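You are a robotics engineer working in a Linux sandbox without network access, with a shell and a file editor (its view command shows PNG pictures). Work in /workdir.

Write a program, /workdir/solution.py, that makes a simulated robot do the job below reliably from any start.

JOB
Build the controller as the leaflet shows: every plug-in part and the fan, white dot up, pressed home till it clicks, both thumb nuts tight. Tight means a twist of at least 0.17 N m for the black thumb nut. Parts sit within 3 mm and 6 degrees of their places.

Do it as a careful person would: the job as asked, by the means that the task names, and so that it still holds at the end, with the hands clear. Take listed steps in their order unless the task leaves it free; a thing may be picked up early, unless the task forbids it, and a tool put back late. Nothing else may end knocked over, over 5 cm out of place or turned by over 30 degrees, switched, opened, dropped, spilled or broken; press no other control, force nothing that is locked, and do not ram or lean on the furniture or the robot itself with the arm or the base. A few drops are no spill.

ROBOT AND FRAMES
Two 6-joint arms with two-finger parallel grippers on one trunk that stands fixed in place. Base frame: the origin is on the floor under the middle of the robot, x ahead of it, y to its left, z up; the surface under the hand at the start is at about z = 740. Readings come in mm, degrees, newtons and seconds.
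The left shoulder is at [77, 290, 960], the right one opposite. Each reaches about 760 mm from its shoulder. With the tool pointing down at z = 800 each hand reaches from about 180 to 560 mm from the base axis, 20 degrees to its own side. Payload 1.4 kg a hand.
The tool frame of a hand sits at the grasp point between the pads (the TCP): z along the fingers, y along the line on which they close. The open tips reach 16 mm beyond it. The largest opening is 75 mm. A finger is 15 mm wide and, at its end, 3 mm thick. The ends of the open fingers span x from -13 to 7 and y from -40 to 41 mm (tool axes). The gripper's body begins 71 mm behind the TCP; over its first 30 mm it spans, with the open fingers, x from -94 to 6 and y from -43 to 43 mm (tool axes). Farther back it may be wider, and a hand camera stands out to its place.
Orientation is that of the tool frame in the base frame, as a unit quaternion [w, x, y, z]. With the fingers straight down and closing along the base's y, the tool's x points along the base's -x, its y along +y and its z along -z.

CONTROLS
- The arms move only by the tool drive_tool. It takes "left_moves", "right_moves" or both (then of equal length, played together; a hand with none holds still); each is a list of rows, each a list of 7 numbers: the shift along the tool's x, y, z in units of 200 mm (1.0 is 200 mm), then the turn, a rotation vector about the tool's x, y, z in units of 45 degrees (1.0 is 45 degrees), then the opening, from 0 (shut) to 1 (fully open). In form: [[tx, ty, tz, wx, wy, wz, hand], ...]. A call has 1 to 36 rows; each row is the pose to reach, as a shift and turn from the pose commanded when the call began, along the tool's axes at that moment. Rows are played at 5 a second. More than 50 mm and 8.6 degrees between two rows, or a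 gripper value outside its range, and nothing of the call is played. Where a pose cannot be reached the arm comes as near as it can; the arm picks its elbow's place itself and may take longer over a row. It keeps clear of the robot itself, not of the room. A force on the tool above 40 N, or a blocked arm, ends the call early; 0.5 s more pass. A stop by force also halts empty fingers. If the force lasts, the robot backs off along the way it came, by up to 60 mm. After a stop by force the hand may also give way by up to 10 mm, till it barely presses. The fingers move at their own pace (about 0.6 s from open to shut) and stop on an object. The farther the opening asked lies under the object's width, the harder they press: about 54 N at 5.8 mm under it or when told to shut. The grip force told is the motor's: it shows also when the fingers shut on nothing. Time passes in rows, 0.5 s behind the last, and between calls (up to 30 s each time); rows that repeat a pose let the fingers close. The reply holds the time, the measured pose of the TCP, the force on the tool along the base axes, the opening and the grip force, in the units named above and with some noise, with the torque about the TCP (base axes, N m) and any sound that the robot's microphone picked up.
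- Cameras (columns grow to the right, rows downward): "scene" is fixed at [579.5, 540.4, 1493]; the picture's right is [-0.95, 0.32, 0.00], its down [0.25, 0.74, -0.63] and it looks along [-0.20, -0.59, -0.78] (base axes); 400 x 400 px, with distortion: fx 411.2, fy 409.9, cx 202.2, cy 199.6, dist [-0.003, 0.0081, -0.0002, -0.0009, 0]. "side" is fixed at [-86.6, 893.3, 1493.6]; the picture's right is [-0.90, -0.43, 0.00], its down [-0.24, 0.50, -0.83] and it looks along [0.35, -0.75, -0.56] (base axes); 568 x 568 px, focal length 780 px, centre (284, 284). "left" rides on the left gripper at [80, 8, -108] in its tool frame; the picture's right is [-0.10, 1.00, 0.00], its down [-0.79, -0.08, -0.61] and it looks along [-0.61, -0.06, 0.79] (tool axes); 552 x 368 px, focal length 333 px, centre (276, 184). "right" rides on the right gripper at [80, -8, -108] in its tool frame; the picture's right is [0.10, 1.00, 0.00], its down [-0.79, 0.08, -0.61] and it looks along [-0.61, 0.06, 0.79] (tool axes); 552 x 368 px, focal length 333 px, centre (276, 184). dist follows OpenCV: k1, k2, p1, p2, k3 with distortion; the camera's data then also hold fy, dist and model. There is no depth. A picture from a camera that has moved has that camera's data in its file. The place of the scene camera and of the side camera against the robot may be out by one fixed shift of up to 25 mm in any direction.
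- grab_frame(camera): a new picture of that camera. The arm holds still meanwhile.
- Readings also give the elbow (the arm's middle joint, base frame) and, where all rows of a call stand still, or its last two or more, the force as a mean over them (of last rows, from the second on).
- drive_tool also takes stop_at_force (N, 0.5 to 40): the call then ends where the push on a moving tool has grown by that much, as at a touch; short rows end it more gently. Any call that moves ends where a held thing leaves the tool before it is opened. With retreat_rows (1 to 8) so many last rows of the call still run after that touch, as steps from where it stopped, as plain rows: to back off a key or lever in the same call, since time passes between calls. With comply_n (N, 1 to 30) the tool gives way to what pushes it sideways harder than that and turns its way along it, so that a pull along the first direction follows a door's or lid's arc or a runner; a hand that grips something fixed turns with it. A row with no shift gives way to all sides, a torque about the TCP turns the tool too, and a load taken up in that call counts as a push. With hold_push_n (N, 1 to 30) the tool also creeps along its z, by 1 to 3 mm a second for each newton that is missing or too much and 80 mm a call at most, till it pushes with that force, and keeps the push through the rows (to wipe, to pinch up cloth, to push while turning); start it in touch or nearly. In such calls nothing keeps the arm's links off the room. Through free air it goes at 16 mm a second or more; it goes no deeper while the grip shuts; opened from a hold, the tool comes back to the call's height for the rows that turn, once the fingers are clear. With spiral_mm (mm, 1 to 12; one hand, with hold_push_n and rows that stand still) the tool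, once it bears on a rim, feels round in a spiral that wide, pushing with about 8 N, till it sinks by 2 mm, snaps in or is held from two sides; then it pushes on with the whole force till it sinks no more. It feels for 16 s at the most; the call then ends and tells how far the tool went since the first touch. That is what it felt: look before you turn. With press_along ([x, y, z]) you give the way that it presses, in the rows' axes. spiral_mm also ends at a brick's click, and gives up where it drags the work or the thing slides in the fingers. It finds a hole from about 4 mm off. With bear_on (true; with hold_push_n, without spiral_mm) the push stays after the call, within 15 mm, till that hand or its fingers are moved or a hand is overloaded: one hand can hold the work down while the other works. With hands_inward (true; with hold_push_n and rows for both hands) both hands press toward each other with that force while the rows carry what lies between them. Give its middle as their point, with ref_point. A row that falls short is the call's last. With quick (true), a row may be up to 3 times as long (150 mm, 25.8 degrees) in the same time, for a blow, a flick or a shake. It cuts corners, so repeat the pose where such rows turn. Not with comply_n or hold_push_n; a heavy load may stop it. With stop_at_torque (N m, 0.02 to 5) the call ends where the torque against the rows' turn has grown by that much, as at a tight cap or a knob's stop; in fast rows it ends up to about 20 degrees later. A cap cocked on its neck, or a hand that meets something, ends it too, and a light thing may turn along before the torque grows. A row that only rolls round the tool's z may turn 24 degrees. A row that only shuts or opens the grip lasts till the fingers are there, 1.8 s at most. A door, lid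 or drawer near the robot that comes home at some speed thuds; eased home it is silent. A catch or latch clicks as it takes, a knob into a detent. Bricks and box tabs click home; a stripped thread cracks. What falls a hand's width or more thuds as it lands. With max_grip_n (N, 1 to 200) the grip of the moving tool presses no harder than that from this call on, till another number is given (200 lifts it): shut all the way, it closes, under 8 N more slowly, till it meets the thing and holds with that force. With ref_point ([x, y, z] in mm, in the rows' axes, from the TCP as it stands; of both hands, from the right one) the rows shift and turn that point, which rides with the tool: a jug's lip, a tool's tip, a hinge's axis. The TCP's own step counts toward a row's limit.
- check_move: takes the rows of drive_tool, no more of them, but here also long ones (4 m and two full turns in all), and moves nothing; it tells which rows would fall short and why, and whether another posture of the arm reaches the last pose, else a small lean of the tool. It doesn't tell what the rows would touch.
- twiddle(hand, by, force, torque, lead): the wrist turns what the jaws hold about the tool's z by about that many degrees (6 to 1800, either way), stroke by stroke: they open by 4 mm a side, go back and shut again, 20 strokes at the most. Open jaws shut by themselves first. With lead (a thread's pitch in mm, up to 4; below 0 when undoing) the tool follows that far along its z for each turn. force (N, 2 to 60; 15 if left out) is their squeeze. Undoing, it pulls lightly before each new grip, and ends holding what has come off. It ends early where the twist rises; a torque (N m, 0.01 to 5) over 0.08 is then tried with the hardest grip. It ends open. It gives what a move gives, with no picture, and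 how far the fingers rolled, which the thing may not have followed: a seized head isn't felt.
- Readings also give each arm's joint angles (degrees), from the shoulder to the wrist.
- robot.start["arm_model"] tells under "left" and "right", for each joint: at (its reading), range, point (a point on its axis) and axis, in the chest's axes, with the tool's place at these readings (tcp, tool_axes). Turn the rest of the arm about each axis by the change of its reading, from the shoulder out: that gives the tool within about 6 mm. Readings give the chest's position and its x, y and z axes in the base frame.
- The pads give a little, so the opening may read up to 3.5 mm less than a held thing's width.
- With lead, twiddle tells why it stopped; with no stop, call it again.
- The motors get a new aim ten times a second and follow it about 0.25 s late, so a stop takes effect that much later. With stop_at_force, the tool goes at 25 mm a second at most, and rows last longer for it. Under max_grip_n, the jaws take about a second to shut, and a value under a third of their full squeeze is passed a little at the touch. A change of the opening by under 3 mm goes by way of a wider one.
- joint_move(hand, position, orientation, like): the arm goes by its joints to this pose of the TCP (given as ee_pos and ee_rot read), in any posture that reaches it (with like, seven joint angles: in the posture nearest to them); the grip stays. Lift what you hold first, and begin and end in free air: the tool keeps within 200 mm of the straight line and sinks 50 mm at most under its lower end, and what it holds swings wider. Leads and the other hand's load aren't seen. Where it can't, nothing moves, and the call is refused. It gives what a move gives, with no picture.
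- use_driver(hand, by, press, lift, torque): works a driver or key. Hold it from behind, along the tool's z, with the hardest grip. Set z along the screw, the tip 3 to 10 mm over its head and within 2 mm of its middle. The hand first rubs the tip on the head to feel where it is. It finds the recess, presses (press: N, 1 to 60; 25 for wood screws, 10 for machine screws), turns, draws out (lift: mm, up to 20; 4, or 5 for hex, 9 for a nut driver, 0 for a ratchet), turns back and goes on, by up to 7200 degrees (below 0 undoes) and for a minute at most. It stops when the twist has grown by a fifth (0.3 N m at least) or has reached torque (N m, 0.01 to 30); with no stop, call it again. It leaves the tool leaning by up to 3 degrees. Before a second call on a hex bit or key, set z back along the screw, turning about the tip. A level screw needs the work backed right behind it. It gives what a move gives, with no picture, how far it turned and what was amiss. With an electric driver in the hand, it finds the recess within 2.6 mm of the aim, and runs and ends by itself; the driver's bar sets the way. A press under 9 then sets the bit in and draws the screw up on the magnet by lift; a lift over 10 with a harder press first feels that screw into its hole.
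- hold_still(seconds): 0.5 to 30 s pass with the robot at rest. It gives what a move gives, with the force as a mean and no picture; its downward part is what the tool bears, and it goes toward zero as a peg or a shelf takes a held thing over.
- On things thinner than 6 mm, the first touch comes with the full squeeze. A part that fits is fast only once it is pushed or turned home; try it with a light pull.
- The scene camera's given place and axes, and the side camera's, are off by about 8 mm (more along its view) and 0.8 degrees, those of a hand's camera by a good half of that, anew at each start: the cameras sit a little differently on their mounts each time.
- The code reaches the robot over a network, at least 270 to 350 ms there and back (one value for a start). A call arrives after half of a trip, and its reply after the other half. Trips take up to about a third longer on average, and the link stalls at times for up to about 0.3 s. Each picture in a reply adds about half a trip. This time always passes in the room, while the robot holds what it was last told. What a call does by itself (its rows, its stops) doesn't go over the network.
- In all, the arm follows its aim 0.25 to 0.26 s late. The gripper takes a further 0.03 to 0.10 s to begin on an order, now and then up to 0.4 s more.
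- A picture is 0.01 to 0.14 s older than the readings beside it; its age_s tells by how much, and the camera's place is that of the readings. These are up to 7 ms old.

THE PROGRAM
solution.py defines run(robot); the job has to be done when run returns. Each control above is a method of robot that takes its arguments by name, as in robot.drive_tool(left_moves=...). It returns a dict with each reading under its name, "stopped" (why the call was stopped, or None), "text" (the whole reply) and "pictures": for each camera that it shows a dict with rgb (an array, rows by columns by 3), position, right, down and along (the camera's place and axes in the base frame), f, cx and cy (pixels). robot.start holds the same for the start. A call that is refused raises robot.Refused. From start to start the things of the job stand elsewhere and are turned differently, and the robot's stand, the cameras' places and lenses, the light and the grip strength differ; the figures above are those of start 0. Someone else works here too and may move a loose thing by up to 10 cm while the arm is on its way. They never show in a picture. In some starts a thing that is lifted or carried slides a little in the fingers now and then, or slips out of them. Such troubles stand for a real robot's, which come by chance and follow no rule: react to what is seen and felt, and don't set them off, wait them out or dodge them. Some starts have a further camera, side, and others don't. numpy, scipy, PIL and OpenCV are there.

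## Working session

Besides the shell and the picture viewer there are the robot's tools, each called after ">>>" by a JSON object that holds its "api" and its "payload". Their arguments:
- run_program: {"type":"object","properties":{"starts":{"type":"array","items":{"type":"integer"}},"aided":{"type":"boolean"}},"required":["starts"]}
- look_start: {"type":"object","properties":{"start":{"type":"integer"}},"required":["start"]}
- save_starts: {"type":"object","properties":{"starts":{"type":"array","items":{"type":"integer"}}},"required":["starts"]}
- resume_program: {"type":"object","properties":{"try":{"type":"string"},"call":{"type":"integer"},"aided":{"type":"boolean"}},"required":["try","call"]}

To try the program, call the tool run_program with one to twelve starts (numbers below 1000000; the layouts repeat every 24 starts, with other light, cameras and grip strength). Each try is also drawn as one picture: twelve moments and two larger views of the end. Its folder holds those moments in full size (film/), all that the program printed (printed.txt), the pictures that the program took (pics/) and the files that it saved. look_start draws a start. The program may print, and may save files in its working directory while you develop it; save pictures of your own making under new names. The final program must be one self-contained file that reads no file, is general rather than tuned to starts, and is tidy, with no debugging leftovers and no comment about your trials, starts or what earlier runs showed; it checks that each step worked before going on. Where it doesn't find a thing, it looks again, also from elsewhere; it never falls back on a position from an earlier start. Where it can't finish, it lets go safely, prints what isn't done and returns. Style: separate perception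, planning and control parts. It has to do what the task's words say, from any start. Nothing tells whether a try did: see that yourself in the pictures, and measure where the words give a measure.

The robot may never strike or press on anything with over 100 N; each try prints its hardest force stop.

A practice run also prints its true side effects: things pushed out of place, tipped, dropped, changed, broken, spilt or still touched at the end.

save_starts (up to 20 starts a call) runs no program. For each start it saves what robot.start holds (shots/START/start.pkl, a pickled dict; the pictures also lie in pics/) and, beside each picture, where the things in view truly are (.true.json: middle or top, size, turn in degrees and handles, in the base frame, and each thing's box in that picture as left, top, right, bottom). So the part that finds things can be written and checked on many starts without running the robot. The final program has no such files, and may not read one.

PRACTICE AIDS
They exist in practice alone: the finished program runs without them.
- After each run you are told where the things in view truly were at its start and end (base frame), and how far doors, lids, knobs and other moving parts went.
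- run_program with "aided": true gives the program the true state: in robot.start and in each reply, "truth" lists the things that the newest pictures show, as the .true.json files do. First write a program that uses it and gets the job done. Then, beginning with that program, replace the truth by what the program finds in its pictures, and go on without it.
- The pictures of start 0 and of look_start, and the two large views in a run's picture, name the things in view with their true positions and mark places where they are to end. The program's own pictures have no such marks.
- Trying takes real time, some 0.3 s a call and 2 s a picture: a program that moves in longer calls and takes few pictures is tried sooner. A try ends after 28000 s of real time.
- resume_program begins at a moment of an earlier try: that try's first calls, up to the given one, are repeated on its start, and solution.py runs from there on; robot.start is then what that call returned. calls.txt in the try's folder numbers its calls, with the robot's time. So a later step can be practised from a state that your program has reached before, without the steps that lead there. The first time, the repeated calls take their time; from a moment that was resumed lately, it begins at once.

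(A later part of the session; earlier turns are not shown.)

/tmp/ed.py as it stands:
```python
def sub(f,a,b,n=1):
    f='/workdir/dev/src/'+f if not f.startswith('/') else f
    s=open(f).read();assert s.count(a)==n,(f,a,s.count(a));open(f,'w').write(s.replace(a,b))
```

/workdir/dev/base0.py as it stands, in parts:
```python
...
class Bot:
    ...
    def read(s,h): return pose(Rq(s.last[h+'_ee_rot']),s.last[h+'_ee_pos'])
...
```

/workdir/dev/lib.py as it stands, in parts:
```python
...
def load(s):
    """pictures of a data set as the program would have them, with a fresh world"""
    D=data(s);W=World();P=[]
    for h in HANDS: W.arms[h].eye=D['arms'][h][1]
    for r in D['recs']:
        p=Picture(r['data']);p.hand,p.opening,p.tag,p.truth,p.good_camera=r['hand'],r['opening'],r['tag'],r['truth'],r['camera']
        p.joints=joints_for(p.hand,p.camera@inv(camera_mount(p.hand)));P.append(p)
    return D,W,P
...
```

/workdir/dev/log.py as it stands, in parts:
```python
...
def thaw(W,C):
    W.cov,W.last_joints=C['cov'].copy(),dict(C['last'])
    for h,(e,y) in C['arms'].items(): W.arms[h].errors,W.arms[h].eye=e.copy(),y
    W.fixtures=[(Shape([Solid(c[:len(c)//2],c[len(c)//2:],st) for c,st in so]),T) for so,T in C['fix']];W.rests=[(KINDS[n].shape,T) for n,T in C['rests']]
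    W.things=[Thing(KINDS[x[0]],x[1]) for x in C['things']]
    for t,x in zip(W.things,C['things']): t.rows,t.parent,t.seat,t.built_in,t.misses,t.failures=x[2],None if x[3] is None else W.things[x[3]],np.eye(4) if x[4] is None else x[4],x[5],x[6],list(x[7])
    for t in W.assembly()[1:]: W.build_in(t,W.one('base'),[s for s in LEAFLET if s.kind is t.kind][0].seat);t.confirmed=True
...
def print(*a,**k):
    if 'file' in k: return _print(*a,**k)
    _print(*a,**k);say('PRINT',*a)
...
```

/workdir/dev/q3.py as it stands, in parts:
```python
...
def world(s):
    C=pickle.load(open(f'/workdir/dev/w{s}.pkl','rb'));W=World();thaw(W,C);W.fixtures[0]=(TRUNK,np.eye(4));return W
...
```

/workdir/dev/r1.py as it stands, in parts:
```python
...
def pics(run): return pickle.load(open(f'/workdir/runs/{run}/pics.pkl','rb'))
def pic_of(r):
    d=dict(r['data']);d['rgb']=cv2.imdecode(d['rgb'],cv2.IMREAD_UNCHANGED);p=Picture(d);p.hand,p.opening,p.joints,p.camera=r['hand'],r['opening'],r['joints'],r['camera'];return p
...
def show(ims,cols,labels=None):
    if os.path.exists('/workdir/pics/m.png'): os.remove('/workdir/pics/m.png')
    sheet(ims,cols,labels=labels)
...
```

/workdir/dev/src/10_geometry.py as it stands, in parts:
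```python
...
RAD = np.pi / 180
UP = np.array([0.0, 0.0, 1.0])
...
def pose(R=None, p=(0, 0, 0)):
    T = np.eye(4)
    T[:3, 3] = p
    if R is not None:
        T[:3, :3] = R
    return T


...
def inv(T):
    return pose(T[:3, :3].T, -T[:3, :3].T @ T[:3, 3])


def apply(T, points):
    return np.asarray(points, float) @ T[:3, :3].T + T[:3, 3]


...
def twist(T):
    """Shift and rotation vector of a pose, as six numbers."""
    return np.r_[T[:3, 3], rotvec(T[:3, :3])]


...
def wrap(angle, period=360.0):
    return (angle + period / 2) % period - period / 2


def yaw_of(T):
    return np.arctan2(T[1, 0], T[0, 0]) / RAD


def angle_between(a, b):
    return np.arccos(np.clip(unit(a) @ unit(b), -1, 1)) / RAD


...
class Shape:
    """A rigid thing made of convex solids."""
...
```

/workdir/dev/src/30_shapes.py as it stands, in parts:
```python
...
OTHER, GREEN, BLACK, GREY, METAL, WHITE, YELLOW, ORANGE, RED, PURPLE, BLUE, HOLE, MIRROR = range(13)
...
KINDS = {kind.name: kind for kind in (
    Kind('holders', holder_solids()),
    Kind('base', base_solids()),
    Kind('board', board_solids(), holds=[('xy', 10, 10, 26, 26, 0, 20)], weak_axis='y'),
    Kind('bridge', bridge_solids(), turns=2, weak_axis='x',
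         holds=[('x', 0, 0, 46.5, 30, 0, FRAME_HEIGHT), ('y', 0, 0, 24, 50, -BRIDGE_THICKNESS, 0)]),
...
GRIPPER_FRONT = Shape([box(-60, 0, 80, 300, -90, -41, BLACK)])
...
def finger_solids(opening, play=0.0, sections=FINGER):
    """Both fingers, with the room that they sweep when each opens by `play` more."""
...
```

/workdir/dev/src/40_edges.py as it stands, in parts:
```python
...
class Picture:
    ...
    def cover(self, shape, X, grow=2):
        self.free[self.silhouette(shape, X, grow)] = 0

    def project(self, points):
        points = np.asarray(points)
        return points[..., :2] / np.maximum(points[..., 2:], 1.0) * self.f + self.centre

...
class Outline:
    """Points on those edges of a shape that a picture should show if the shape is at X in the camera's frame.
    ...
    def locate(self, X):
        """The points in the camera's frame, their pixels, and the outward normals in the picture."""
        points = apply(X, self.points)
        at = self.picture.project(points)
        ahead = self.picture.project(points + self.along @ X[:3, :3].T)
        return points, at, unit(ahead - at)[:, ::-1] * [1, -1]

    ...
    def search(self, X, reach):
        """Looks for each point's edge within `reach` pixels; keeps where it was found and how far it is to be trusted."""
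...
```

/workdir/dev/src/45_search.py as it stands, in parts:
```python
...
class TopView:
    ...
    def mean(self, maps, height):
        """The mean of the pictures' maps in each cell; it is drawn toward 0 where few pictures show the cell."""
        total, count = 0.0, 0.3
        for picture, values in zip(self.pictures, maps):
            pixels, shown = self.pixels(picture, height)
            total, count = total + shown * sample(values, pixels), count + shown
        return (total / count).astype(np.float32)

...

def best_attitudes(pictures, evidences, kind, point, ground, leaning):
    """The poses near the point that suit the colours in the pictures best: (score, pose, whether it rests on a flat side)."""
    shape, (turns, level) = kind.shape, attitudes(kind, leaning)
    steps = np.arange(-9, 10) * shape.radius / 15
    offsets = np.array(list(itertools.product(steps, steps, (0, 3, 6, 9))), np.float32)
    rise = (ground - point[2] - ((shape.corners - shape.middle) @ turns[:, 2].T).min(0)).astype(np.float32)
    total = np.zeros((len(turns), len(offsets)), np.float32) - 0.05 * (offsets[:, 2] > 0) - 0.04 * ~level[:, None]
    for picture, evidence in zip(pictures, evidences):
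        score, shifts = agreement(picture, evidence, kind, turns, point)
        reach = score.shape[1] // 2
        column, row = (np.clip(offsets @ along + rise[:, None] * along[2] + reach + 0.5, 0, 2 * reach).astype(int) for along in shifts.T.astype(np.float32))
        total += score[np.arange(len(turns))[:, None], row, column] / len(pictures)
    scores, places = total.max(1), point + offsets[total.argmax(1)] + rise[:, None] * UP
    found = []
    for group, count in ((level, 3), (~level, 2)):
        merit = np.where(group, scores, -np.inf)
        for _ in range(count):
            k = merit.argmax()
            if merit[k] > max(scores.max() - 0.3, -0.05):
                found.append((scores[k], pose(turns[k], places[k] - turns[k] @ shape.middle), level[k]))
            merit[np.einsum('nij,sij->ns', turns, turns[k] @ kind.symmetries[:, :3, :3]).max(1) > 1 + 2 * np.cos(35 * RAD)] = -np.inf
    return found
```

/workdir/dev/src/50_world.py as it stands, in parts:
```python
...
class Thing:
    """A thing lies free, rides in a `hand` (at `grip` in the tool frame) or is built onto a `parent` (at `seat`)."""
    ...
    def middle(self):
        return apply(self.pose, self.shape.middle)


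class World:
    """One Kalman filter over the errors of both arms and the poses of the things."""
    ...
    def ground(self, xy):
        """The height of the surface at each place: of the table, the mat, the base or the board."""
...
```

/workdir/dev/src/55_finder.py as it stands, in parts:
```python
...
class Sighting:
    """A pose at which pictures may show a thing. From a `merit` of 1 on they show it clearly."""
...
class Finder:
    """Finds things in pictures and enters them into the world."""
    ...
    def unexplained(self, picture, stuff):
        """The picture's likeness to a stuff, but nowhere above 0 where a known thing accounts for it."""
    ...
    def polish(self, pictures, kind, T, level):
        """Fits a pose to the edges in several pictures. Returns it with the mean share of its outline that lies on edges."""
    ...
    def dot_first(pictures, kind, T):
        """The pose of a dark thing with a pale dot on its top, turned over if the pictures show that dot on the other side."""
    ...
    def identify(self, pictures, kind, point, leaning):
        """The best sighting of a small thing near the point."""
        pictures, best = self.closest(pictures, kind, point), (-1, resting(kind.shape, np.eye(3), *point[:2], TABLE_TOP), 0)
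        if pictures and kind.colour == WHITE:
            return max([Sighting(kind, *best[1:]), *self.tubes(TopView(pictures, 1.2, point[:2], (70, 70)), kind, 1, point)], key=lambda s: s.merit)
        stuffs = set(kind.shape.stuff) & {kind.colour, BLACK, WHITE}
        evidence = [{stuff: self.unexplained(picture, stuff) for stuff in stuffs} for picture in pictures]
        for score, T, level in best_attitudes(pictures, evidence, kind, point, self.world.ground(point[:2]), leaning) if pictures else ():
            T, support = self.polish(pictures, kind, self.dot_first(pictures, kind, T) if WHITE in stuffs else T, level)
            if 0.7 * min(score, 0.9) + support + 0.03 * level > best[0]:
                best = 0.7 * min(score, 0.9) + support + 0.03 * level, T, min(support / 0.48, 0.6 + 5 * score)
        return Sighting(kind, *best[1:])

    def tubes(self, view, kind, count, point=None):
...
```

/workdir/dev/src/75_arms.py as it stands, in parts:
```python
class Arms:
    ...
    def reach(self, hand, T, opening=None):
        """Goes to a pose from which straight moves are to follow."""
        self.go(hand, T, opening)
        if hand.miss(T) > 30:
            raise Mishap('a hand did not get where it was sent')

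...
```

```bash
cd /workdir/dev; cat src/40_edges.py
```

```text
# ======================================================================================================================
# Perception: fitting shapes to the edges in pictures
# ======================================================================================================================

HUES = {GREEN: (-0.65, 1, -0.35), YELLOW: (0.6, 0.4, -1), ORANGE: (1, -0.3, -0.7), RED: (1, -0.6, -0.4),
        PURPLE: (0.45, -1, 0.55), BLUE: (-0.6, -0.4, 1)}
LIGHTNESS = {BLACK: 0, HOLE: 0, GREY: 1, OTHER: 2, WHITE: 3}


def contrast_table():
    """For the stuffs inside and outside of an edge: the colour direction in which the inside exceeds the outside.

    A row of zeros stands for an edge of unknown sign."""
    table = np.zeros((MIRROR + 1, MIRROR + 1, 3))
    for inside, outside in itertools.permutations(range(MIRROR), 2):
        if inside in HUES or outside in HUES:
            table[inside, outside] = unit(np.subtract(HUES.get(inside, (0, 0, 0)), HUES.get(outside, (0, 0, 0))))
        elif inside in LIGHTNESS and outside in LIGHTNESS:
            table[inside, outside] = np.sign(LIGHTNESS[inside] - LIGHTNESS[outside]) / 3
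    return table


CONTRAST = contrast_table()


def sample(image, pixels):
    pixels = np.asarray(pixels, np.float32)
    grid = pixels.reshape(len(pixels), -1, 2)
    found = cv2.remap(image, grid[..., 0], grid[..., 1], cv2.INTER_LINEAR, borderMode=cv2.BORDER_REPLICATE)
    return found.reshape(pixels.shape[:-1] + image.shape[2:])


class Picture:
    """One picture of a hand's camera. `free` is 1 where it shows the room and not the hand."""

    def __init__(self, data):
        self.rgb = np.asarray(data['rgb'], np.float32)
        self.smooth = cv2.GaussianBlur(self.rgb, (0, 0), 0.6)
        self.f = float(data['f'])
        self.centre = np.array([data['cx'], data['cy']]) - 0.5
        self.height, self.width = self.rgb.shape[:2]
        self.free = np.ones((self.height, self.width), np.float32)
        u, _, v = np.linalg.svd(np.array([data['right'], data['down'], data['along']], float).T)
        self.camera = pose(u @ v, data['position'])
        self.likenesses = {}

    def fill(self, mask, corners, value):
        """Paints a convex solid whose corners are given in the camera's frame."""
        if corners[:, 2].max() > 20:
            hull = cv2.convexHull(np.round(np.clip(self.project(corners), -4000, 4000) * 8).astype(np.int32))
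            cv2.fillConvexPoly(mask, hull, value, shift=3)

    def silhouette(self, shape, X, grow=0):
        mask = np.zeros((self.height, self.width), np.uint8)
        for solid in shape.solids:
            self.fill(mask, apply(X, solid.corners), 1)
        return cv2.dilate(mask, np.ones((2 * grow + 1,) * 2, np.uint8)) > 0

    def cover(self, shape, X, grow=2):
        self.free[self.silhouette(shape, X, grow)] = 0

    def project(self, points):
        points = np.asarray(points)
        return points[..., :2] / np.maximum(points[..., 2:], 1.0) * self.f + self.centre

    def rays(self, pixels):
        pixels = np.asarray(pixels, float)
        return np.concatenate([(pixels - self.centre) / self.f, np.ones(pixels.shape[:-1] + (1,))], -1)

    def shows(self, pixels, border=2):
        pixels = np.asarray(pixels)
        inside = (pixels > border).all(-1) & (pixels < [self.width - 1 - border, self.height - 1 - border]).all(-1)
        return inside & (sample(self.free, pixels) > 0.99) if len(pixels) else inside


class Outline:
    """Points on those edges of a shape that a picture should show if the shape is at X in the camera's frame.

    `others` are (shape, pose in the camera's frame) of things that may hide it or lie behind it."""

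    def __init__(self, picture, shape, X, others=(), spacing=3.0, creases=False, margin=1.6):
        self.picture = picture
        eye = inv(X)[:3, 3]
        facing = shape.planes[:, :3] @ eye > shape.planes[:, 3]
        a, b, f, g = shape.edges.T
        crease = facing[f] & facing[g] & ((shape.planes[f, :3] * shape.planes[g, :3]).sum(1) < 0.3) & creases
        corners = apply(X, shape.corners)
        pixels = picture.project(corners)
        chosen = np.flatnonzero(((facing[f] != facing[g]) | crease) & (corners[a, 2] > 30) & (corners[b, 2] > 30))
        lengths = np.minimum(np.linalg.norm(pixels[a[chosen]] - pixels[b[chosen]], axis=1), 900)
        counts = np.diff(np.round(np.r_[0, np.cumsum(lengths)] / spacing)).astype(int)
        edge = np.repeat(chosen, counts)
        share = (np.arange(len(edge)) - np.repeat(np.cumsum(counts) - counts, counts) + 0.5) / np.repeat(counts, counts)
        points = shape.corners[a[edge]] + share[:, None] * (shape.corners[b[edge]] - shape.corners[a[edge]])
        at = picture.project(apply(X, points))
        seen = picture.shows(at)
        edge, share, points, at = edge[seen], share[seen], points[seen], at[seen]
        normal = unit(pixels[b[edge]] - pixels[a[edge]])[:, ::-1] * [1, -1]
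        depth = apply(X, points)[:, 2]
        owner = shape.edge_owner[edge]

        def hit(offset):
            rays = picture.rays(at + offset * normal)
            solid, reach = shape.cast(eye, rays @ X[:3, :3])
            stuff = shape.stuff[solid]
            for other, Y in others:
                solid_2, reach_2 = other.cast(inv(Y)[:3, 3], rays @ Y[:3, :3])
                nearer = reach_2 < reach
                solid, stuff = np.where(nearer, -2, solid), np.where(nearer, other.stuff[solid_2], stuff)
                reach = np.minimum(reach, reach_2)
            return solid, stuff, reach

        (solid_m, stuff_m, reach_m), (solid_p, stuff_p, reach_p) = hit(-0.1), hit(0.1)
        own_m = (solid_m == owner) & (np.abs(reach_m - depth) < 1.5)
        own_p = (solid_p == owner) & (np.abs(reach_p - depth) < 1.5)
        good = np.where(crease[edge], own_m & own_p, (own_m | own_p) & (stuff_m != stuff_p))
        good &= (hit(-margin)[1] == stuff_m) & (hit(margin)[1] == stuff_p)
        good &= (stuff_m != MIRROR) & (stuff_p != MIRROR)
        flip = own_p & ~own_m
        self.edge, self.share, self.points = edge[good], share[good], points[good]
        self.along = unit(shape.corners[b[edge]] - shape.corners[a[edge]])[good] * np.where(flip, -1, 1)[good, None]
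        self.inside, self.outside = np.where(flip, stuff_p, stuff_m)[good], np.where(flip, stuff_m, stuff_p)[good]

    def locate(self, X):
        """The points in the camera's frame, their pixels, and the outward normals in the picture."""
        points = apply(X, self.points)
        at = self.picture.project(points)
        ahead = self.picture.project(points + self.along @ X[:3, :3].T)
        return points, at, unit(ahead - at)[:, ::-1] * [1, -1]

    def response(self, drop):
        """How well each point's fall of colour across its edge (points along the first axis) suits the stuffs there."""
        direction = CONTRAST[self.inside, self.outside][:, None]
        return np.where(direction.any(2), (drop * direction).sum(2), np.linalg.norm(drop, axis=2) / np.sqrt(3))

    def slide(self, X, prior):
        """The pose, within the prior, that shifts the outline as a whole best onto edges."""
        _, at, normal = self.locate(X)
        middle = self.points.mean(0)
        ray = apply(X, middle)
        J = np.c_[np.eye(2), -ray[:2] / ray[2]] * (self.picture.f / ray[2]) @ X[:3, :3] @ np.c_[np.eye(3), -skew(middle) * RAD]
        doubt = J @ prior @ J.T + np.eye(2) * 0.1
        steps = np.arange(-32, 33) * 1.5
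        shifts = np.stack(np.meshgrid(steps, steps), -1).reshape(-1, 2)
        distance = (shifts @ np.linalg.inv(doubt) * shifts).sum(1)
        shifts, distance = shifts[distance < 12], distance[distance < 12]
        pixels, across = at[:, None] + shifts, 1.5 * normal[:, None]
        drop = sample(self.picture.smooth, pixels - across) - sample(self.picture.smooth, pixels + across)
        score = (np.clip(self.response(drop), -5, 25) * self.picture.shows(pixels)).mean(0) * (1 - 0.02 * distance)
        return X @ untwist(prior @ J.T @ np.linalg.solve(doubt, shifts[score.argmax()]))

    def search(self, X, reach):
        """Looks for each point's edge within `reach` pixels; keeps where it was found and how far it is to be trusted."""
        _, at, normal = self.locate(X)
        if not len(at):
            self.found, self.normal, self.trust = at, normal, np.zeros(0)
            return
        steps = np.arange(-reach - 1.5, reach + 1.51, 0.5)
        line = at[:, None] + steps[None, :, None] * normal[:, None]
        side = (normal[:, ::-1] * [1, -1])[:, None] * 0.8
        profile = (sample(self.picture.smooth, line - side) + sample(self.picture.smooth, line + side)) / 2
        response = self.response(profile[:, :-4] - profile[:, 4:])
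        middle, offsets = response[:, 1:-1], steps[3:-3]
        peaks = (middle >= response[:, :-2]) & (middle > response[:, 2:]) & self.picture.shows(line[:, 3:-3])
        strength = np.where(peaks, np.maximum(middle, 0), 0)
        k = (np.sqrt(strength) * np.exp(-0.5 * (offsets / reach) ** 2)).argmax(1)
        rows = np.arange(len(k))
        before, peak, after = response[rows, k], response[rows, k + 1], response[rows, k + 2]
        fine = np.clip(0.25 * (before - after) / np.minimum(before - 2 * peak + after, -1e-6), -0.5, 0.5)
        self.found, self.normal = at + (offsets[k] + fine)[:, None] * normal, normal
        self.trust = np.clip((strength[rows, k] - 3) / 12, 0, 1)

    def misfit(self, X):
        """Each point's distance from its edge in pixels, and its change with a twist of the shape in its own frame."""
        points = apply(X, self.points)
        error = ((self.picture.project(points) - self.found) * self.normal).sum(1)
        pull = np.c_[self.normal, -(self.normal * points[:, :2]).sum(1) / points[:, 2]] * (self.picture.f / points[:, 2:])
        pull = pull @ X[:3, :3]
        return error, np.c_[pull, np.cross(self.points, pull) * RAD]

    def equations(self, X, scale):
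        """Robust normal equations for that twist. They allow that blur moves all edges a little inward or outward."""
        error, J = self.misfit(X)
        J = np.c_[J, np.ones(len(J)), -error]
        weight = self.trust / (1 + (error / scale) ** 2) ** 2 / max(scale, 1.0) ** 2
        N = (J * weight[:, None]).T @ J
        N = N - np.outer(N[6], N[6]) / (N[6, 6] + 1 / 0.3 ** 2)
        return N[:6, :6], N[:6, 7]

    def support(self, X, tolerance=0.8):
        """The share of the points that lie on an edge."""
        if not len(self.points):
            return 0.0
        return float(np.mean(np.minimum(3 * self.trust, 1) * np.exp(-0.5 * (self.misfit(X)[0] / tolerance) ** 2)))


class Fit:
    """Refines the pose X of a shape in the camera's frame. `prior` is the covariance of X's twist in its own frame.

    It sets out from the `guess`, or else from where the outline as a whole fits best. It keeps the pose, its `twist` from X,
    the `information` that the picture gives about it, and the outline's `support`."""

    def __init__(self, picture, shape, X, prior, others=(), guess=None):
        start, stiffness, X = X, np.linalg.inv(prior), X if guess is None else guess
        spacing = 3.5 if shape.radius > 60 else 2.0
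        self.information, self.support = np.zeros((6, 6)), 0.0
        outline = Outline(picture, shape, X, others, 2 * spacing)
        if len(outline.points) > 5:
            X = outline.slide(X, prior) if guess is None else X
            turning = np.sqrt(np.trace(prior[3:, 3:])) * RAD * shape.radius * picture.f / max(X[2, 3], 80)
            for reach in [r for r in (12, 8, 5) if r < 2 + 1.5 * turning] + [3, 2, 2]:
                outline = Outline(picture, shape, X, others, spacing)
                outline.search(X, reach)
                for scale in (reach, reach / 2, reach / 3):
                    self.information, pull = outline.equations(X, scale)
                    X = X @ untwist(np.linalg.solve(self.information + stiffness, pull - stiffness @ twist(inv(start) @ X)))
            self.support = outline.support(X)
        self.pose, self.twist, self.outline = X, twist(inv(start) @ X), outline
        self.surprise = self.twist @ stiffness @ self.twist
        self.seen = len(outline.points) * spacing

    def good(self, support=0.5):
        return self.seen > 30 and self.support > support and self.surprise < 40


def locate_camera(picture, hand, opening):
    """The camera's pose in the tool frame, from the outline of the open fingers in its own picture."""
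    fingers, nominal = Shape(finger_solids(opening, sections=FINGER[:3])), inv(camera_mount(hand))
    picture.free[int(0.64 * picture.height):] = 0
    outline = Outline(picture, fingers, nominal, spacing=4, margin=0.5)
    points, _, normal = outline.locate(nominal)
    shifts = np.array(list(itertools.product(np.arange(-13, 13.1), np.arange(-10.5, 10.6, 0.7), np.arange(-13, 13.1))))
    pixels = picture.project(points + (shifts @ nominal[:3, :3].T)[:, None])
    grey = np.log(cv2.GaussianBlur(picture.rgb.mean(2), (0, 0), 1) + 20)
    rise = np.clip(sample(grey, pixels + 2 * normal) - sample(grey, pixels - 2 * normal), -0.1, 0.35)
    best = shifts[(rise * np.where(outline.points[:, 2] > 5, 2, 1)).sum(1).argmax()]
    fit = Fit(picture, fingers, nominal @ shift(*best), spread(3, 3, 3, 0.2, 0.2, 0.2), guess=nominal @ shift(*best))
    return inv(fit.pose), fit.support
```

```bash
cd /workdir/dev; cat > v6.py <<'E'
from r1 import *
from q2 import thaw
def world_at(run,r):
    fs=sorted(glob.glob(f'/workdir/runs/{run}/state*.pkl'),key=lambda s:int(re.search(r'state(\d+)',s)[1]))
    W=World();thaw(W,pickle.load(open(fs[0],'rb')));W.things=[]
    for n,T,h,b in r['things']:
        t=Thing(KINDS[n],T);t.hand,t.built_in=h,b;W.things.append(t)
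    return W
def prepared(r):
    p=pic_of(r);tc=inv(r['eye']);p.cover(GRIPPER_FRONT,tc);p.cover(Shape(finger_solids(p.opening)),tc);return p
def draw(p,kind,T,c,mm=50,size=300):
    u=p.project(apply(inv(p.camera),c));r=mm*p.f/apply(inv(p.camera),c)[2];s=size/(2*r)
    M=np.array([[1/s,0,u[0]-r],[0,1/s,u[1]-r]]);im=cv2.warpAffine((255*(p.rgb/255)**.75).astype(np.uint8),M,(size,size),flags=cv2.INTER_CUBIC|cv2.WARP_INVERSE_MAP)
    if T is not None:
        X=inv(p.camera)@T;o=Outline(p,kind.shape,X,spacing=2)
        for v in (o.locate(X)[1] if len(o.points) else []): cv2.circle(im,tuple(int(w) for w in (v-u+r)*s*16),14,(255,0,0),-1,cv2.LINE_AA,4)
    return im
if __name__=='__main__':
    run='029_start91';P=pics(run);k=KINDS['processor'];c=np.array([668,238,757.]);W=world_at(run,P[22]);F=Finder(W)
    ps=[prepared(P[i]) for i in (20,21,22)];old=[T for n,T,h,b in P[19]['things'] if n=='processor'][0]
    s=F.identify(ps[:2],k,c,True);print(s.merit,F.polish(ps[:2],k,old,False))
    good=F.polish(ps[:2],k,old,False)[0]
    ev=[{st:F.unexplained(p,st) for st in (BLUE,BLACK)} for p in ps[:2]]
    for sc,T,l in best_attitudes(ps[:2],ev,k,c,W.ground(c[:2]),True): print(sc,l,twist(inv(good)@T).round(),F.polish(ps[:2],k,T,l)[1])
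    print(W.ground(c[:2]),apply(good,k.shape.corners)[:,2].min(),apply(good,k.shape.middle))
    show([draw(p,k,T,c) for T in (None,s.pose,good) for p in ps],3)
E
timeout 100 python3 v6.py
```

```text
0.7212071144106462 (array([[  0.84,   0.03,   0.54, 661.39],
       [ -0.03,   1.  ,   0.  , 239.29],
       [ -0.54,  -0.02,   0.84, 747.88],
       [  0.  ,   0.  ,   0.  ,   1.  ]]), np.float64(0.4252735263076488))
0.051721550857791246 True [  7.  -1.   6. -16. -30.  60.] 0.2020945326573575
0.0434421886802931 True [ 17. -13.  12. -39. -15. 137.] 0.19159841115428564
0.035342710242377444 True [  20.   -1.   14.   50.    1. -171.] 0.1671334968556511
0.2876534769733157 False [ -8.   6.  -2.   9.   7. -58.] 0.3265796555180997
0.2869338166900347 False [  -4.   11.    0.    7.   28. -161.] 0.2980085051849557
740.0 736.5545734171313 [666.11 239.32 755.31]
```

View /workdir/pics/m.png

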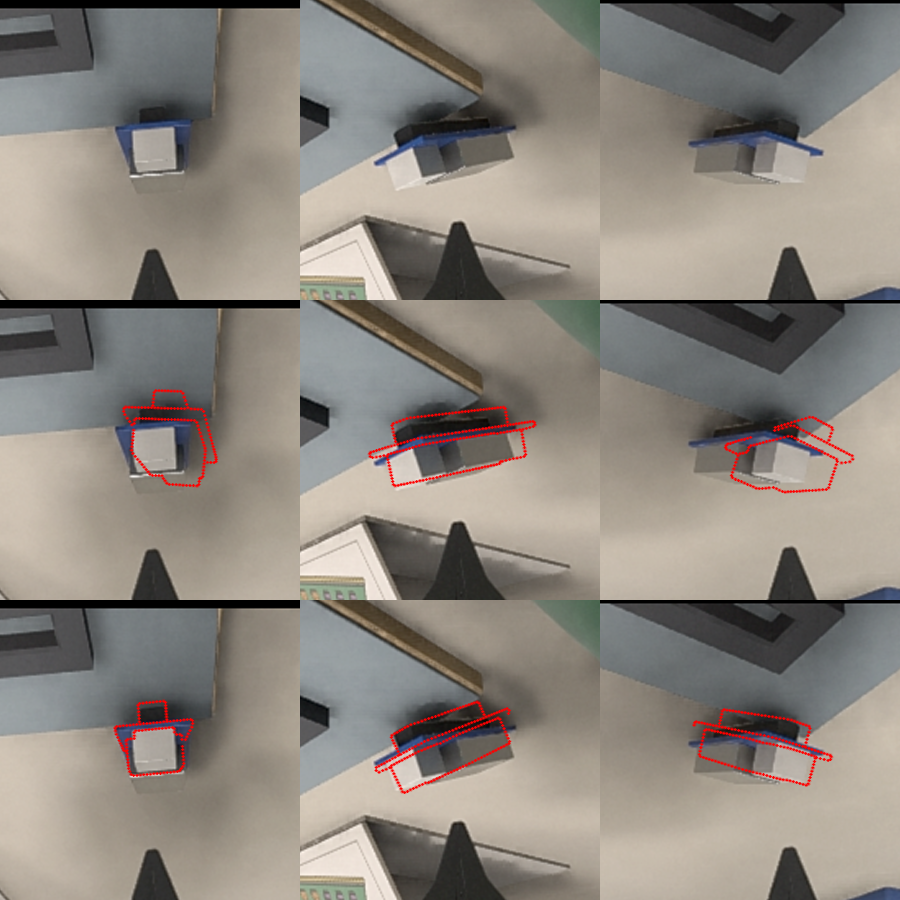

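```bash
cd /workdir/dev; cat > v7.py <<'E'
from v6 import *
NAMES={'fan bridge':'bridge','main board':'board','controller base':'base','thumb nut':'nut','black fan':'fan','terminal':'terminal','processor':'processor','driver':'driver','fuse':'fuse','spacer':'spacer','relay':'relay'}
def kind_of(x): return next((v for n,v in NAMES.items() if n in x['name']),None)
def collect():
    rng=np.random.default_rng(0);cases=[]
    for run in sorted(glob.glob('/workdir/runs/02[2469]_start*')):
        name=run.split('/')[-1];P=pics(name);L=open(run+'/log.txt').read().splitlines();seen=set()
        for i,l in enumerate(L):
            m=re.match(r'\s+identify (\w+) \[(.*?)\] -> .* merit (\S+)',l)
            if not m or m[1]=='spacer' or not('look#' in L[i-1] and 'look#' in L[i-2]): continue
            ks=[int(re.search(r'look#(\d+)',L[j])[1]) for j in (i-2,i-1)];pt=np.array(m[2].split(),float)
            tr=[x for k in ks for x in P[k]['truth'] or [] if kind_of(x)==m[1] and np.linalg.norm(np.array(x['centre'])-pt)<32]
            if not tr: continue
            x=min(tr,key=lambda x:np.linalg.norm(np.array(x['centre'])-pt))
            if x['tilt']>8 or float(m[3])<1.1 or rng.random()<0.06:
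                W=world_at(name,P[ks[1]]);cases.append(dict(run=name,ks=ks,kind=m[1],pt=pt,truth=x,recs=[P[k] for k in ks],merit=float(m[3])))
    pickle.dump(cases,open('idcases.pkl','wb'));print(len(cases),sum(c['truth']['tilt']>8 for c in cases))
def one(c):
    W=world_at(c['run'],c['recs'][1]);k=KINDS[c['kind']];t=time.time()
    s=Finder(W).identify([prepared(r) for r in c['recs']],k,c['pt'],True);x=c['truth'];tilt=angle_between(s.pose[:3,2],UP)
    dy=0 if k.round or x['tilt']>50 else abs(wrap(yaw_of(s.pose)-x['yaw'],360/len(k.symmetries)))
    ok=abs(tilt-x['tilt'])<10 and dy<12 and abs(s.middle[2]-x['centre'][2])<4
    return ok,s.merit,f"{c['run'][1:3]}_{c['run'][9:]} {c['ks'][1]} {c['kind']} m{s.merit:.2f} tilt {tilt:.0f}/{x['tilt']:.0f} dy{dy:.0f} dz{s.middle[2]-x['centre'][2]:.0f}",time.time()-t
if __name__=='__main__':
    if 'collect' in sys.argv: collect()
    import multiprocessing as mp
    cases=pickle.load(open('idcases.pkl','rb'))
    with mp.Pool(2) as p: R=p.map(one,cases,4)
    for ok,m,l,t in R:
        if not ok or m<1: print('  ',{(1,0):'weak ',(0,0):'miss ',(0,1):'WRONG'}[int(ok),int(m>=1)],l)
    print('good',sum(ok and m>=1 for ok,m,_,_ in R),'weak',sum(ok and m<1 for ok,m,_,_ in R),'miss',sum(not ok and m<1 for ok,m,_,_ in R),'wrong',sum(not ok and m>=1 for ok,m,_,_ in R),'time %.2f'%np.mean([r[3] for r in R]))
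E
OMP_NUM_THREADS=1 OPENBLAS_NUM_THREADS=1 timeout 550 python3 v7.py collect
```

```text
177 112
   miss  22_50 13 processor m0.98 tilt 41/20 dy163 dz-6
   WRONG 22_50 21 processor m1.02 tilt 36/20 dy19 dz-4
   weak  22_51 21 terminal m0.35 tilt 1/0 dy0 dz-1
   weak  22_51 24 terminal m0.00 tilt 0/0 dy11 dz-0
   weak  22_51 75 terminal m0.53 tilt 0/0 dy1 dz-0
   weak  22_51 107 terminal m0.53 tilt 1/0 dy1 dz-1
   weak  22_51 131 terminal m0.51 tilt 1/0 dy1 dz-1
   miss  22_57 53 relay m0.00 tilt 0/0 dy87 dz0
   miss  22_57 69 relay m0.62 tilt 52/0 dy87 dz1
   miss  22_57 81 relay m0.36 tilt 9/0 dy84 dz2
   WRONG 22_58 69 terminal m1.42 tilt 91/90 dy0 dz5
   weak  22_59 22 processor m0.83 tilt 1/0 dy1 dz-1
   WRONG 24_66 142 nut m1.41 tilt 180/0 dy0 dz2
   miss  24_68 62 terminal m0.00 tilt 0/0 dy67 dz-9
   WRONG 26_74 13 processor m1.51 tilt 16/20 dy5 dz-4
   WRONG 26_75 55 driver m1.96 tilt 15/0 dy2 dz0
   WRONG 26_75 81 driver m1.90 tilt 13/0 dy0 dz0
   WRONG 26_75 107 driver m1.98 tilt 13/0 dy0 dz0
   WRONG 26_75 133 driver m1.95 tilt 14/0 dy1 dz0
   WRONG 26_75 159 driver m1.93 tilt 14/0 dy1 dz0
   WRONG 26_75 185 driver m1.98 tilt 14/0 dy0 dz0
   WRONG 26_75 211 driver m1.96 tilt 14/0 dy0 dz0
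   WRONG 26_75 237 driver m1.97 tilt 14/0 dy1 dz0
   WRONG 26_75 263 driver m1.99 tilt 13/0 dy1 dz0
   WRONG 26_75 289 driver m1.95 tilt 14/0 dy0 dz0
   WRONG 26_75 315 driver m1.95 tilt 14/0 dy0 dz0
   WRONG 26_75 341 driver m1.94 tilt 14/0 dy1 dz0
   miss  26_80 53 driver m0.00 tilt 0/100 dy0 dz-1
   miss  26_80 88 driver m0.00 tilt 0/100 dy0 dz-1
   weak  26_80 95 driver m0.58 tilt 96/100 dy0 dz1
   WRONG 29_88 17 processor m1.08 tilt 1/0 dy2 dz5
   weak  29_90 113 nut m0.00 tilt 0/0 dy0 dz0
   miss  29_91 13 processor m0.72 tilt 34/24 dy147 dz10
   miss  29_91 21 processor m0.72 tilt 25/24 dy172 dz4
   miss  29_91 53 processor m0.67 tilt 35/24 dy67 dz2
   miss  29_91 82 processor m0.67 tilt 33/24 dy115 dz3
   weak  29_91 111 processor m0.60 tilt 33/24 dy2 dz2
   miss  29_91 140 processor m0.76 tilt 31/24 dy113 dz3
   miss  29_91 169 processor m0.77 tilt 31/24 dy112 dz4
good 138 weak 9 miss 13 wrong 17 time 0.60
```

```bash
cd /workdir/dev; cp -r src src_029; python3 - <<'E'
from ed import sub
sub('45_search.py','''def best_attitudes(pictures, evidences, kind, point, ground, leaning):
    """The poses near the point that suit the colours in the pictures best: (score, pose, whether it rests on a flat side)."""
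''','''def best_attitudes(pictures, evidences, kind, point, grounds, leaning):
    """The poses near the point that suit the colours in the pictures best: (score, pose, whether it rests on a flat side).

    `grounds` are the height of the surface at the point and the least one near it, down to which a leaning thing may reach."""
''')
sub('45_search.py','rise = (ground - point[2]','rise = (np.where(level, *grounds) - point[2]')
sub('45_search.py','((level, 3), (~level, 2))','((level, 3), (~level, 14))')
sub('45_search.py','np.cos(35 * RAD)','np.cos(28 * RAD)')
sub('55_finder.py','''        for score, T, level in best_attitudes(pictures, evidence, kind, point, self.world.ground(point[:2]), leaning) if pictures else ():
            T, support = self.polish(pictures, kind, self.dot_first(pictures, kind, T) if WHITE in stuffs else T, level)
            if 0.7 * min(score, 0.9) + support + 0.03 * level > best[0]:
                best = 0.7 * min(score, 0.9) + support + 0.03 * level, T, min(support / 0.48, 0.6 + 5 * score)
        return Sighting(kind, *best[1:])
''','''        grounds = self.world.ground(point[:2] + 0.7 * kind.shape.radius * np.array([[0, 0], [1, 0], [-1, 0], [0, 1], [0, -1]]))
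        guesses = best_attitudes(pictures, evidence, kind, point, (grounds[0], grounds.min()), leaning) if pictures else ()
        for rank, (score, T, level) in enumerate(guesses):
            if best[2] > 1.3 and rank > 4:
                break
            T, support = self.polish(pictures, kind, self.dot_first(pictures, kind, T) if WHITE in stuffs else T, level)
            if not level and 0.3 < support < 0.65:
                T, support = self.polish(pictures, kind, T, level)
            if 0.7 * min(score, 0.9) + support + 0.03 * level > best[0]:
                best = 0.7 * min(score, 0.9) + support + 0.03 * level, T, min(support / 0.48, 0.6 + 5 * score)
        return Sighting(kind, *best[1:])
''')
E
OMP_NUM_THREADS=1 OPENBLAS_NUM_THREADS=1 timeout 550 python3 v7.py | grep -v 26_75
```

```text
   WRONG 22_50 13 processor m1.01 tilt 41/20 dy164 dz-6
   weak  22_51 21 terminal m0.35 tilt 1/0 dy0 dz-1
   weak  22_51 24 terminal m0.00 tilt 0/0 dy11 dz-0
   weak  22_51 75 terminal m0.53 tilt 0/0 dy1 dz-0
   weak  22_51 107 terminal m0.53 tilt 1/0 dy1 dz-1
   weak  22_51 131 terminal m0.51 tilt 1/0 dy1 dz-1
   miss  22_57 53 relay m0.00 tilt 0/0 dy87 dz0
   miss  22_57 69 relay m0.47 tilt 10/0 dy86 dz2
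   miss  22_57 81 relay m0.36 tilt 8/0 dy84 dz2
   WRONG 22_58 69 terminal m1.42 tilt 91/90 dy0 dz5
   weak  22_59 22 processor m0.83 tilt 1/0 dy1 dz-1
   WRONG 24_66 142 nut m1.41 tilt 180/0 dy0 dz2
   miss  24_68 62 terminal m0.00 tilt 0/0 dy67 dz-9
   WRONG 26_74 13 processor m1.51 tilt 16/20 dy5 dz-4
   miss  26_80 53 driver m0.00 tilt 0/100 dy0 dz-1
   miss  26_80 88 driver m0.00 tilt 0/100 dy0 dz-1
   weak  26_80 95 driver m0.58 tilt 96/100 dy0 dz1
   WRONG 29_88 17 processor m1.08 tilt 1/0 dy2 dz5
   weak  29_90 113 nut m0.00 tilt 0/0 dy0 dz0
   miss  29_91 21 processor m0.98 tilt 24/24 dy180 dz3
good 145 weak 8 miss 7 wrong 17 time 0.78
```

```bash
cd /workdir/dev; cat > v8.py <<'E'
from v7 import *
cases=pickle.load(open('idcases.pkl','rb'));ims=[]
for key in [('024_start66',142),('022_start50',13),('029_start88',17),('026_start74',13)]:
    c=[c for c in cases if (c['run'],c['ks'][1])==key][0];W=world_at(c['run'],c['recs'][1]);k=KINDS[c['kind']];ps=[prepared(r) for r in c['recs']]
    s=Finder(W).identify(ps,k,c['pt'],True);ims+=[draw(p,k,T,s.middle,k.shape.radius*1.6,260) for T in (None,s.pose) for p in ps]
    print(key,c['truth']['centre'],c['truth']['tilt'],s.middle.round())
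show(ims,4)
E
timeout 100 python3 v8.py; grep -A22 "look#141 " /workdir/runs/024_start66/log.txt | cut -c1-170
```

```text
('024_start66', 142) [215.0, -211.0, 747.0] 0 [ 215. -214.  749.]
('022_start50', 13) [624.0, 110.0, 755.0] 20 [639. 102. 749.]
('029_start88', 17) [692.0, 187.0, 749.0] 0 [699. 166. 754.]
('026_start74', 13) [624.0, 110.0, 755.0] 20 [641.  98. 751.]
   look#141 c719 r bas99 boa75 
   look#142 c722 l boa83 bas97 fan95 
   identify nut [ 215. -214.  747.] -> [ 215. -214.  747.] merit 0.00 tilt 0
   look#143 c724 l hol94 
   look#144 c726 l hol93 ter67 
   identify nut [442. 239. 747.] -> [442. 239. 747.] merit 0.00 tilt 0
   identify nut [177. 173. 747.] -> [183. 178. 751.] merit 0.99 tilt 157
   look#145 c728 l bas89 boa74 bri59 hol97 
   look#146 c730 l hol99 ter69 
   look#147 c732 l  
   look#148 c734 l  
   look#149 c736 l hol99 
   look#150 c738 l boa69 bas93 bri85 ter69 
   look#151 c741 r bas97 boa83 bri77 hol97 fan98 
   look#152 c743 r bri93 boa91 bas97 
   look#153 c745 r  
   look#154 c747 r fan97 
   look#155 c749 r  
   look#156 c751 r bas98 hol98 boa91 bri84 
   identify nut [ 215. -214.  747.] -> [ 215. -214.  747.] merit 0.00 tilt 0
   look#157 c754 l  
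   look#158 c756 l  
   identify nut [567. 552. 752.] -> [567. 552. 747.] merit 0.00 tilt 0
```

View /workdir/pics/m.png

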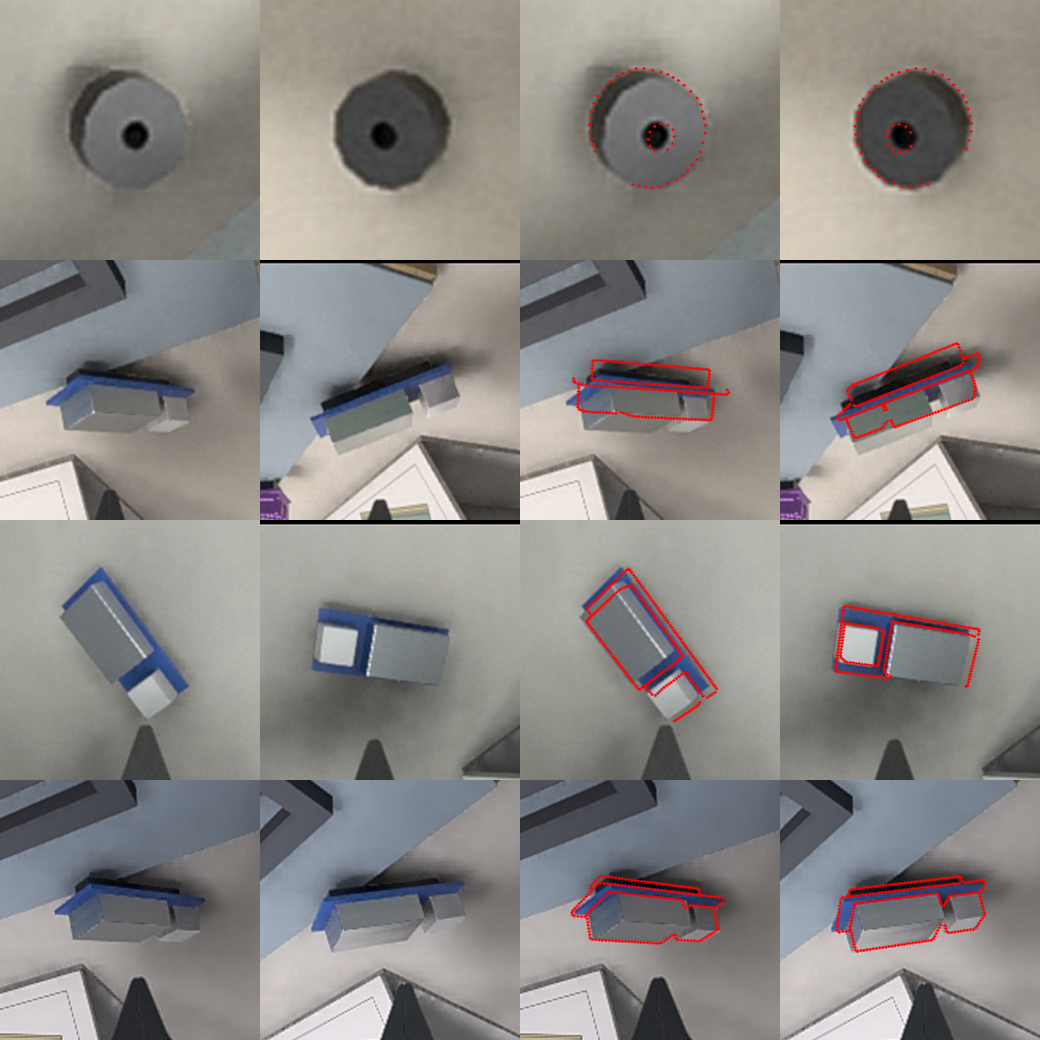

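```bash
cd /workdir/dev; cat > v9.py <<'E'
from v7 import *
from collections import Counter
c=Counter()
for run in sorted(glob.glob('/workdir/runs/02[69]_start*')):
    P=pics(run.split('/')[-1])
    s={(kind_of(x),round(x['tilt'])) for p in P[:6] for x in p['truth'] or [] if kind_of(x) in('nut','fan','spacer') and x['tilt']>5}
    print(int(run[-2:])%24,s,end='; ')
    for l in open(run+'/log.txt'):
        m=re.match(r'\s+enter (nut|fan) .* t(\d+)/(\d+)\]',l)
        if m and abs(int(m[2])-int(m[3]))>20: print('\n',run[-11:],l.strip())
cases=pickle.load(open('idcases.pkl','rb'))
for c in cases:
  if c['kind']=='nut':
    W=world_at(c['run'],c['recs'][1]);k=KINDS['nut'];ps=[prepared(r) for r in c['recs']];F=Finder(W);g=W.ground(c['pt'][:2])
    ev=[{BLACK:F.unexplained(p,BLACK)} for p in ps];o=[]
    for sc,T,l in best_attitudes(ps,ev,k,c['pt'],(g,g),False): T,s=F.polish(ps,k,T,l);o.append(f'{angle_between(T[:3,2],UP):.0f}:{sc:.2f}/{s:.2f}/z{apply(T,k.shape.middle)[2]-g:.1f}')
    print(c['run'],c['ks'],c['truth']['tilt'],o)
E
timeout 300 python3 v9.py
```

```text
0 set(); 1 set(); 2 set(); 3 set(); 4 set(); 
 026_start76 enter nut [ 497. -426.  757.] m1.57  [err [10.9 -3.2  0.7] y0 t180/0]
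5 set(); 6 set(); 7 set(); 8 set(); 9 set(); 10 set(); 11 set(); 12 set(); 13 set(); 14 set(); 15 set(); 
 029_start87 enter nut [ 385. -300.  756.] m1.68  [err [-10.9  -7.5   0.1] y0 t180/0]
16 set(); 17 set(); 18 set(); 
 029_start90 enter nut [ 212. -216.  749.] m1.83  [err [-2.6 -5.   1.8] y0 t180/0]
19 set(); 20 set(); 21 set(); 22 {('fan', 13)}; 23 set(); 024_start66 [141, 142] 0 ['90:0.23/0.49/z10.5', '88:0.22/0.49/z9.5', '180:0.18/0.78/z9.2']
024_start66 [155, 156] 0 ['180:0.47/0.82/z7.2', '0:0.46/0.94/z7.2', '90:0.42/0.50/z11.9']
029_start85 [110, 111] 180 ['180:1.03/0.92/z6.8', '0:0.98/0.71/z4.1', '111:0.85/0.49/z8.2']
029_start85 [112, 113] 180 ['180:1.02/0.93/z7.4', '0:1.00/0.74/z4.7', '112:0.89/0.52/z9.1']
029_start85 [116, 117] 90 ['99:0.58/0.55/z12.6', '90:0.58/0.94/z11.2', '87:0.54/0.42/z12.5']
029_start90 [112, 113] 0 []
```

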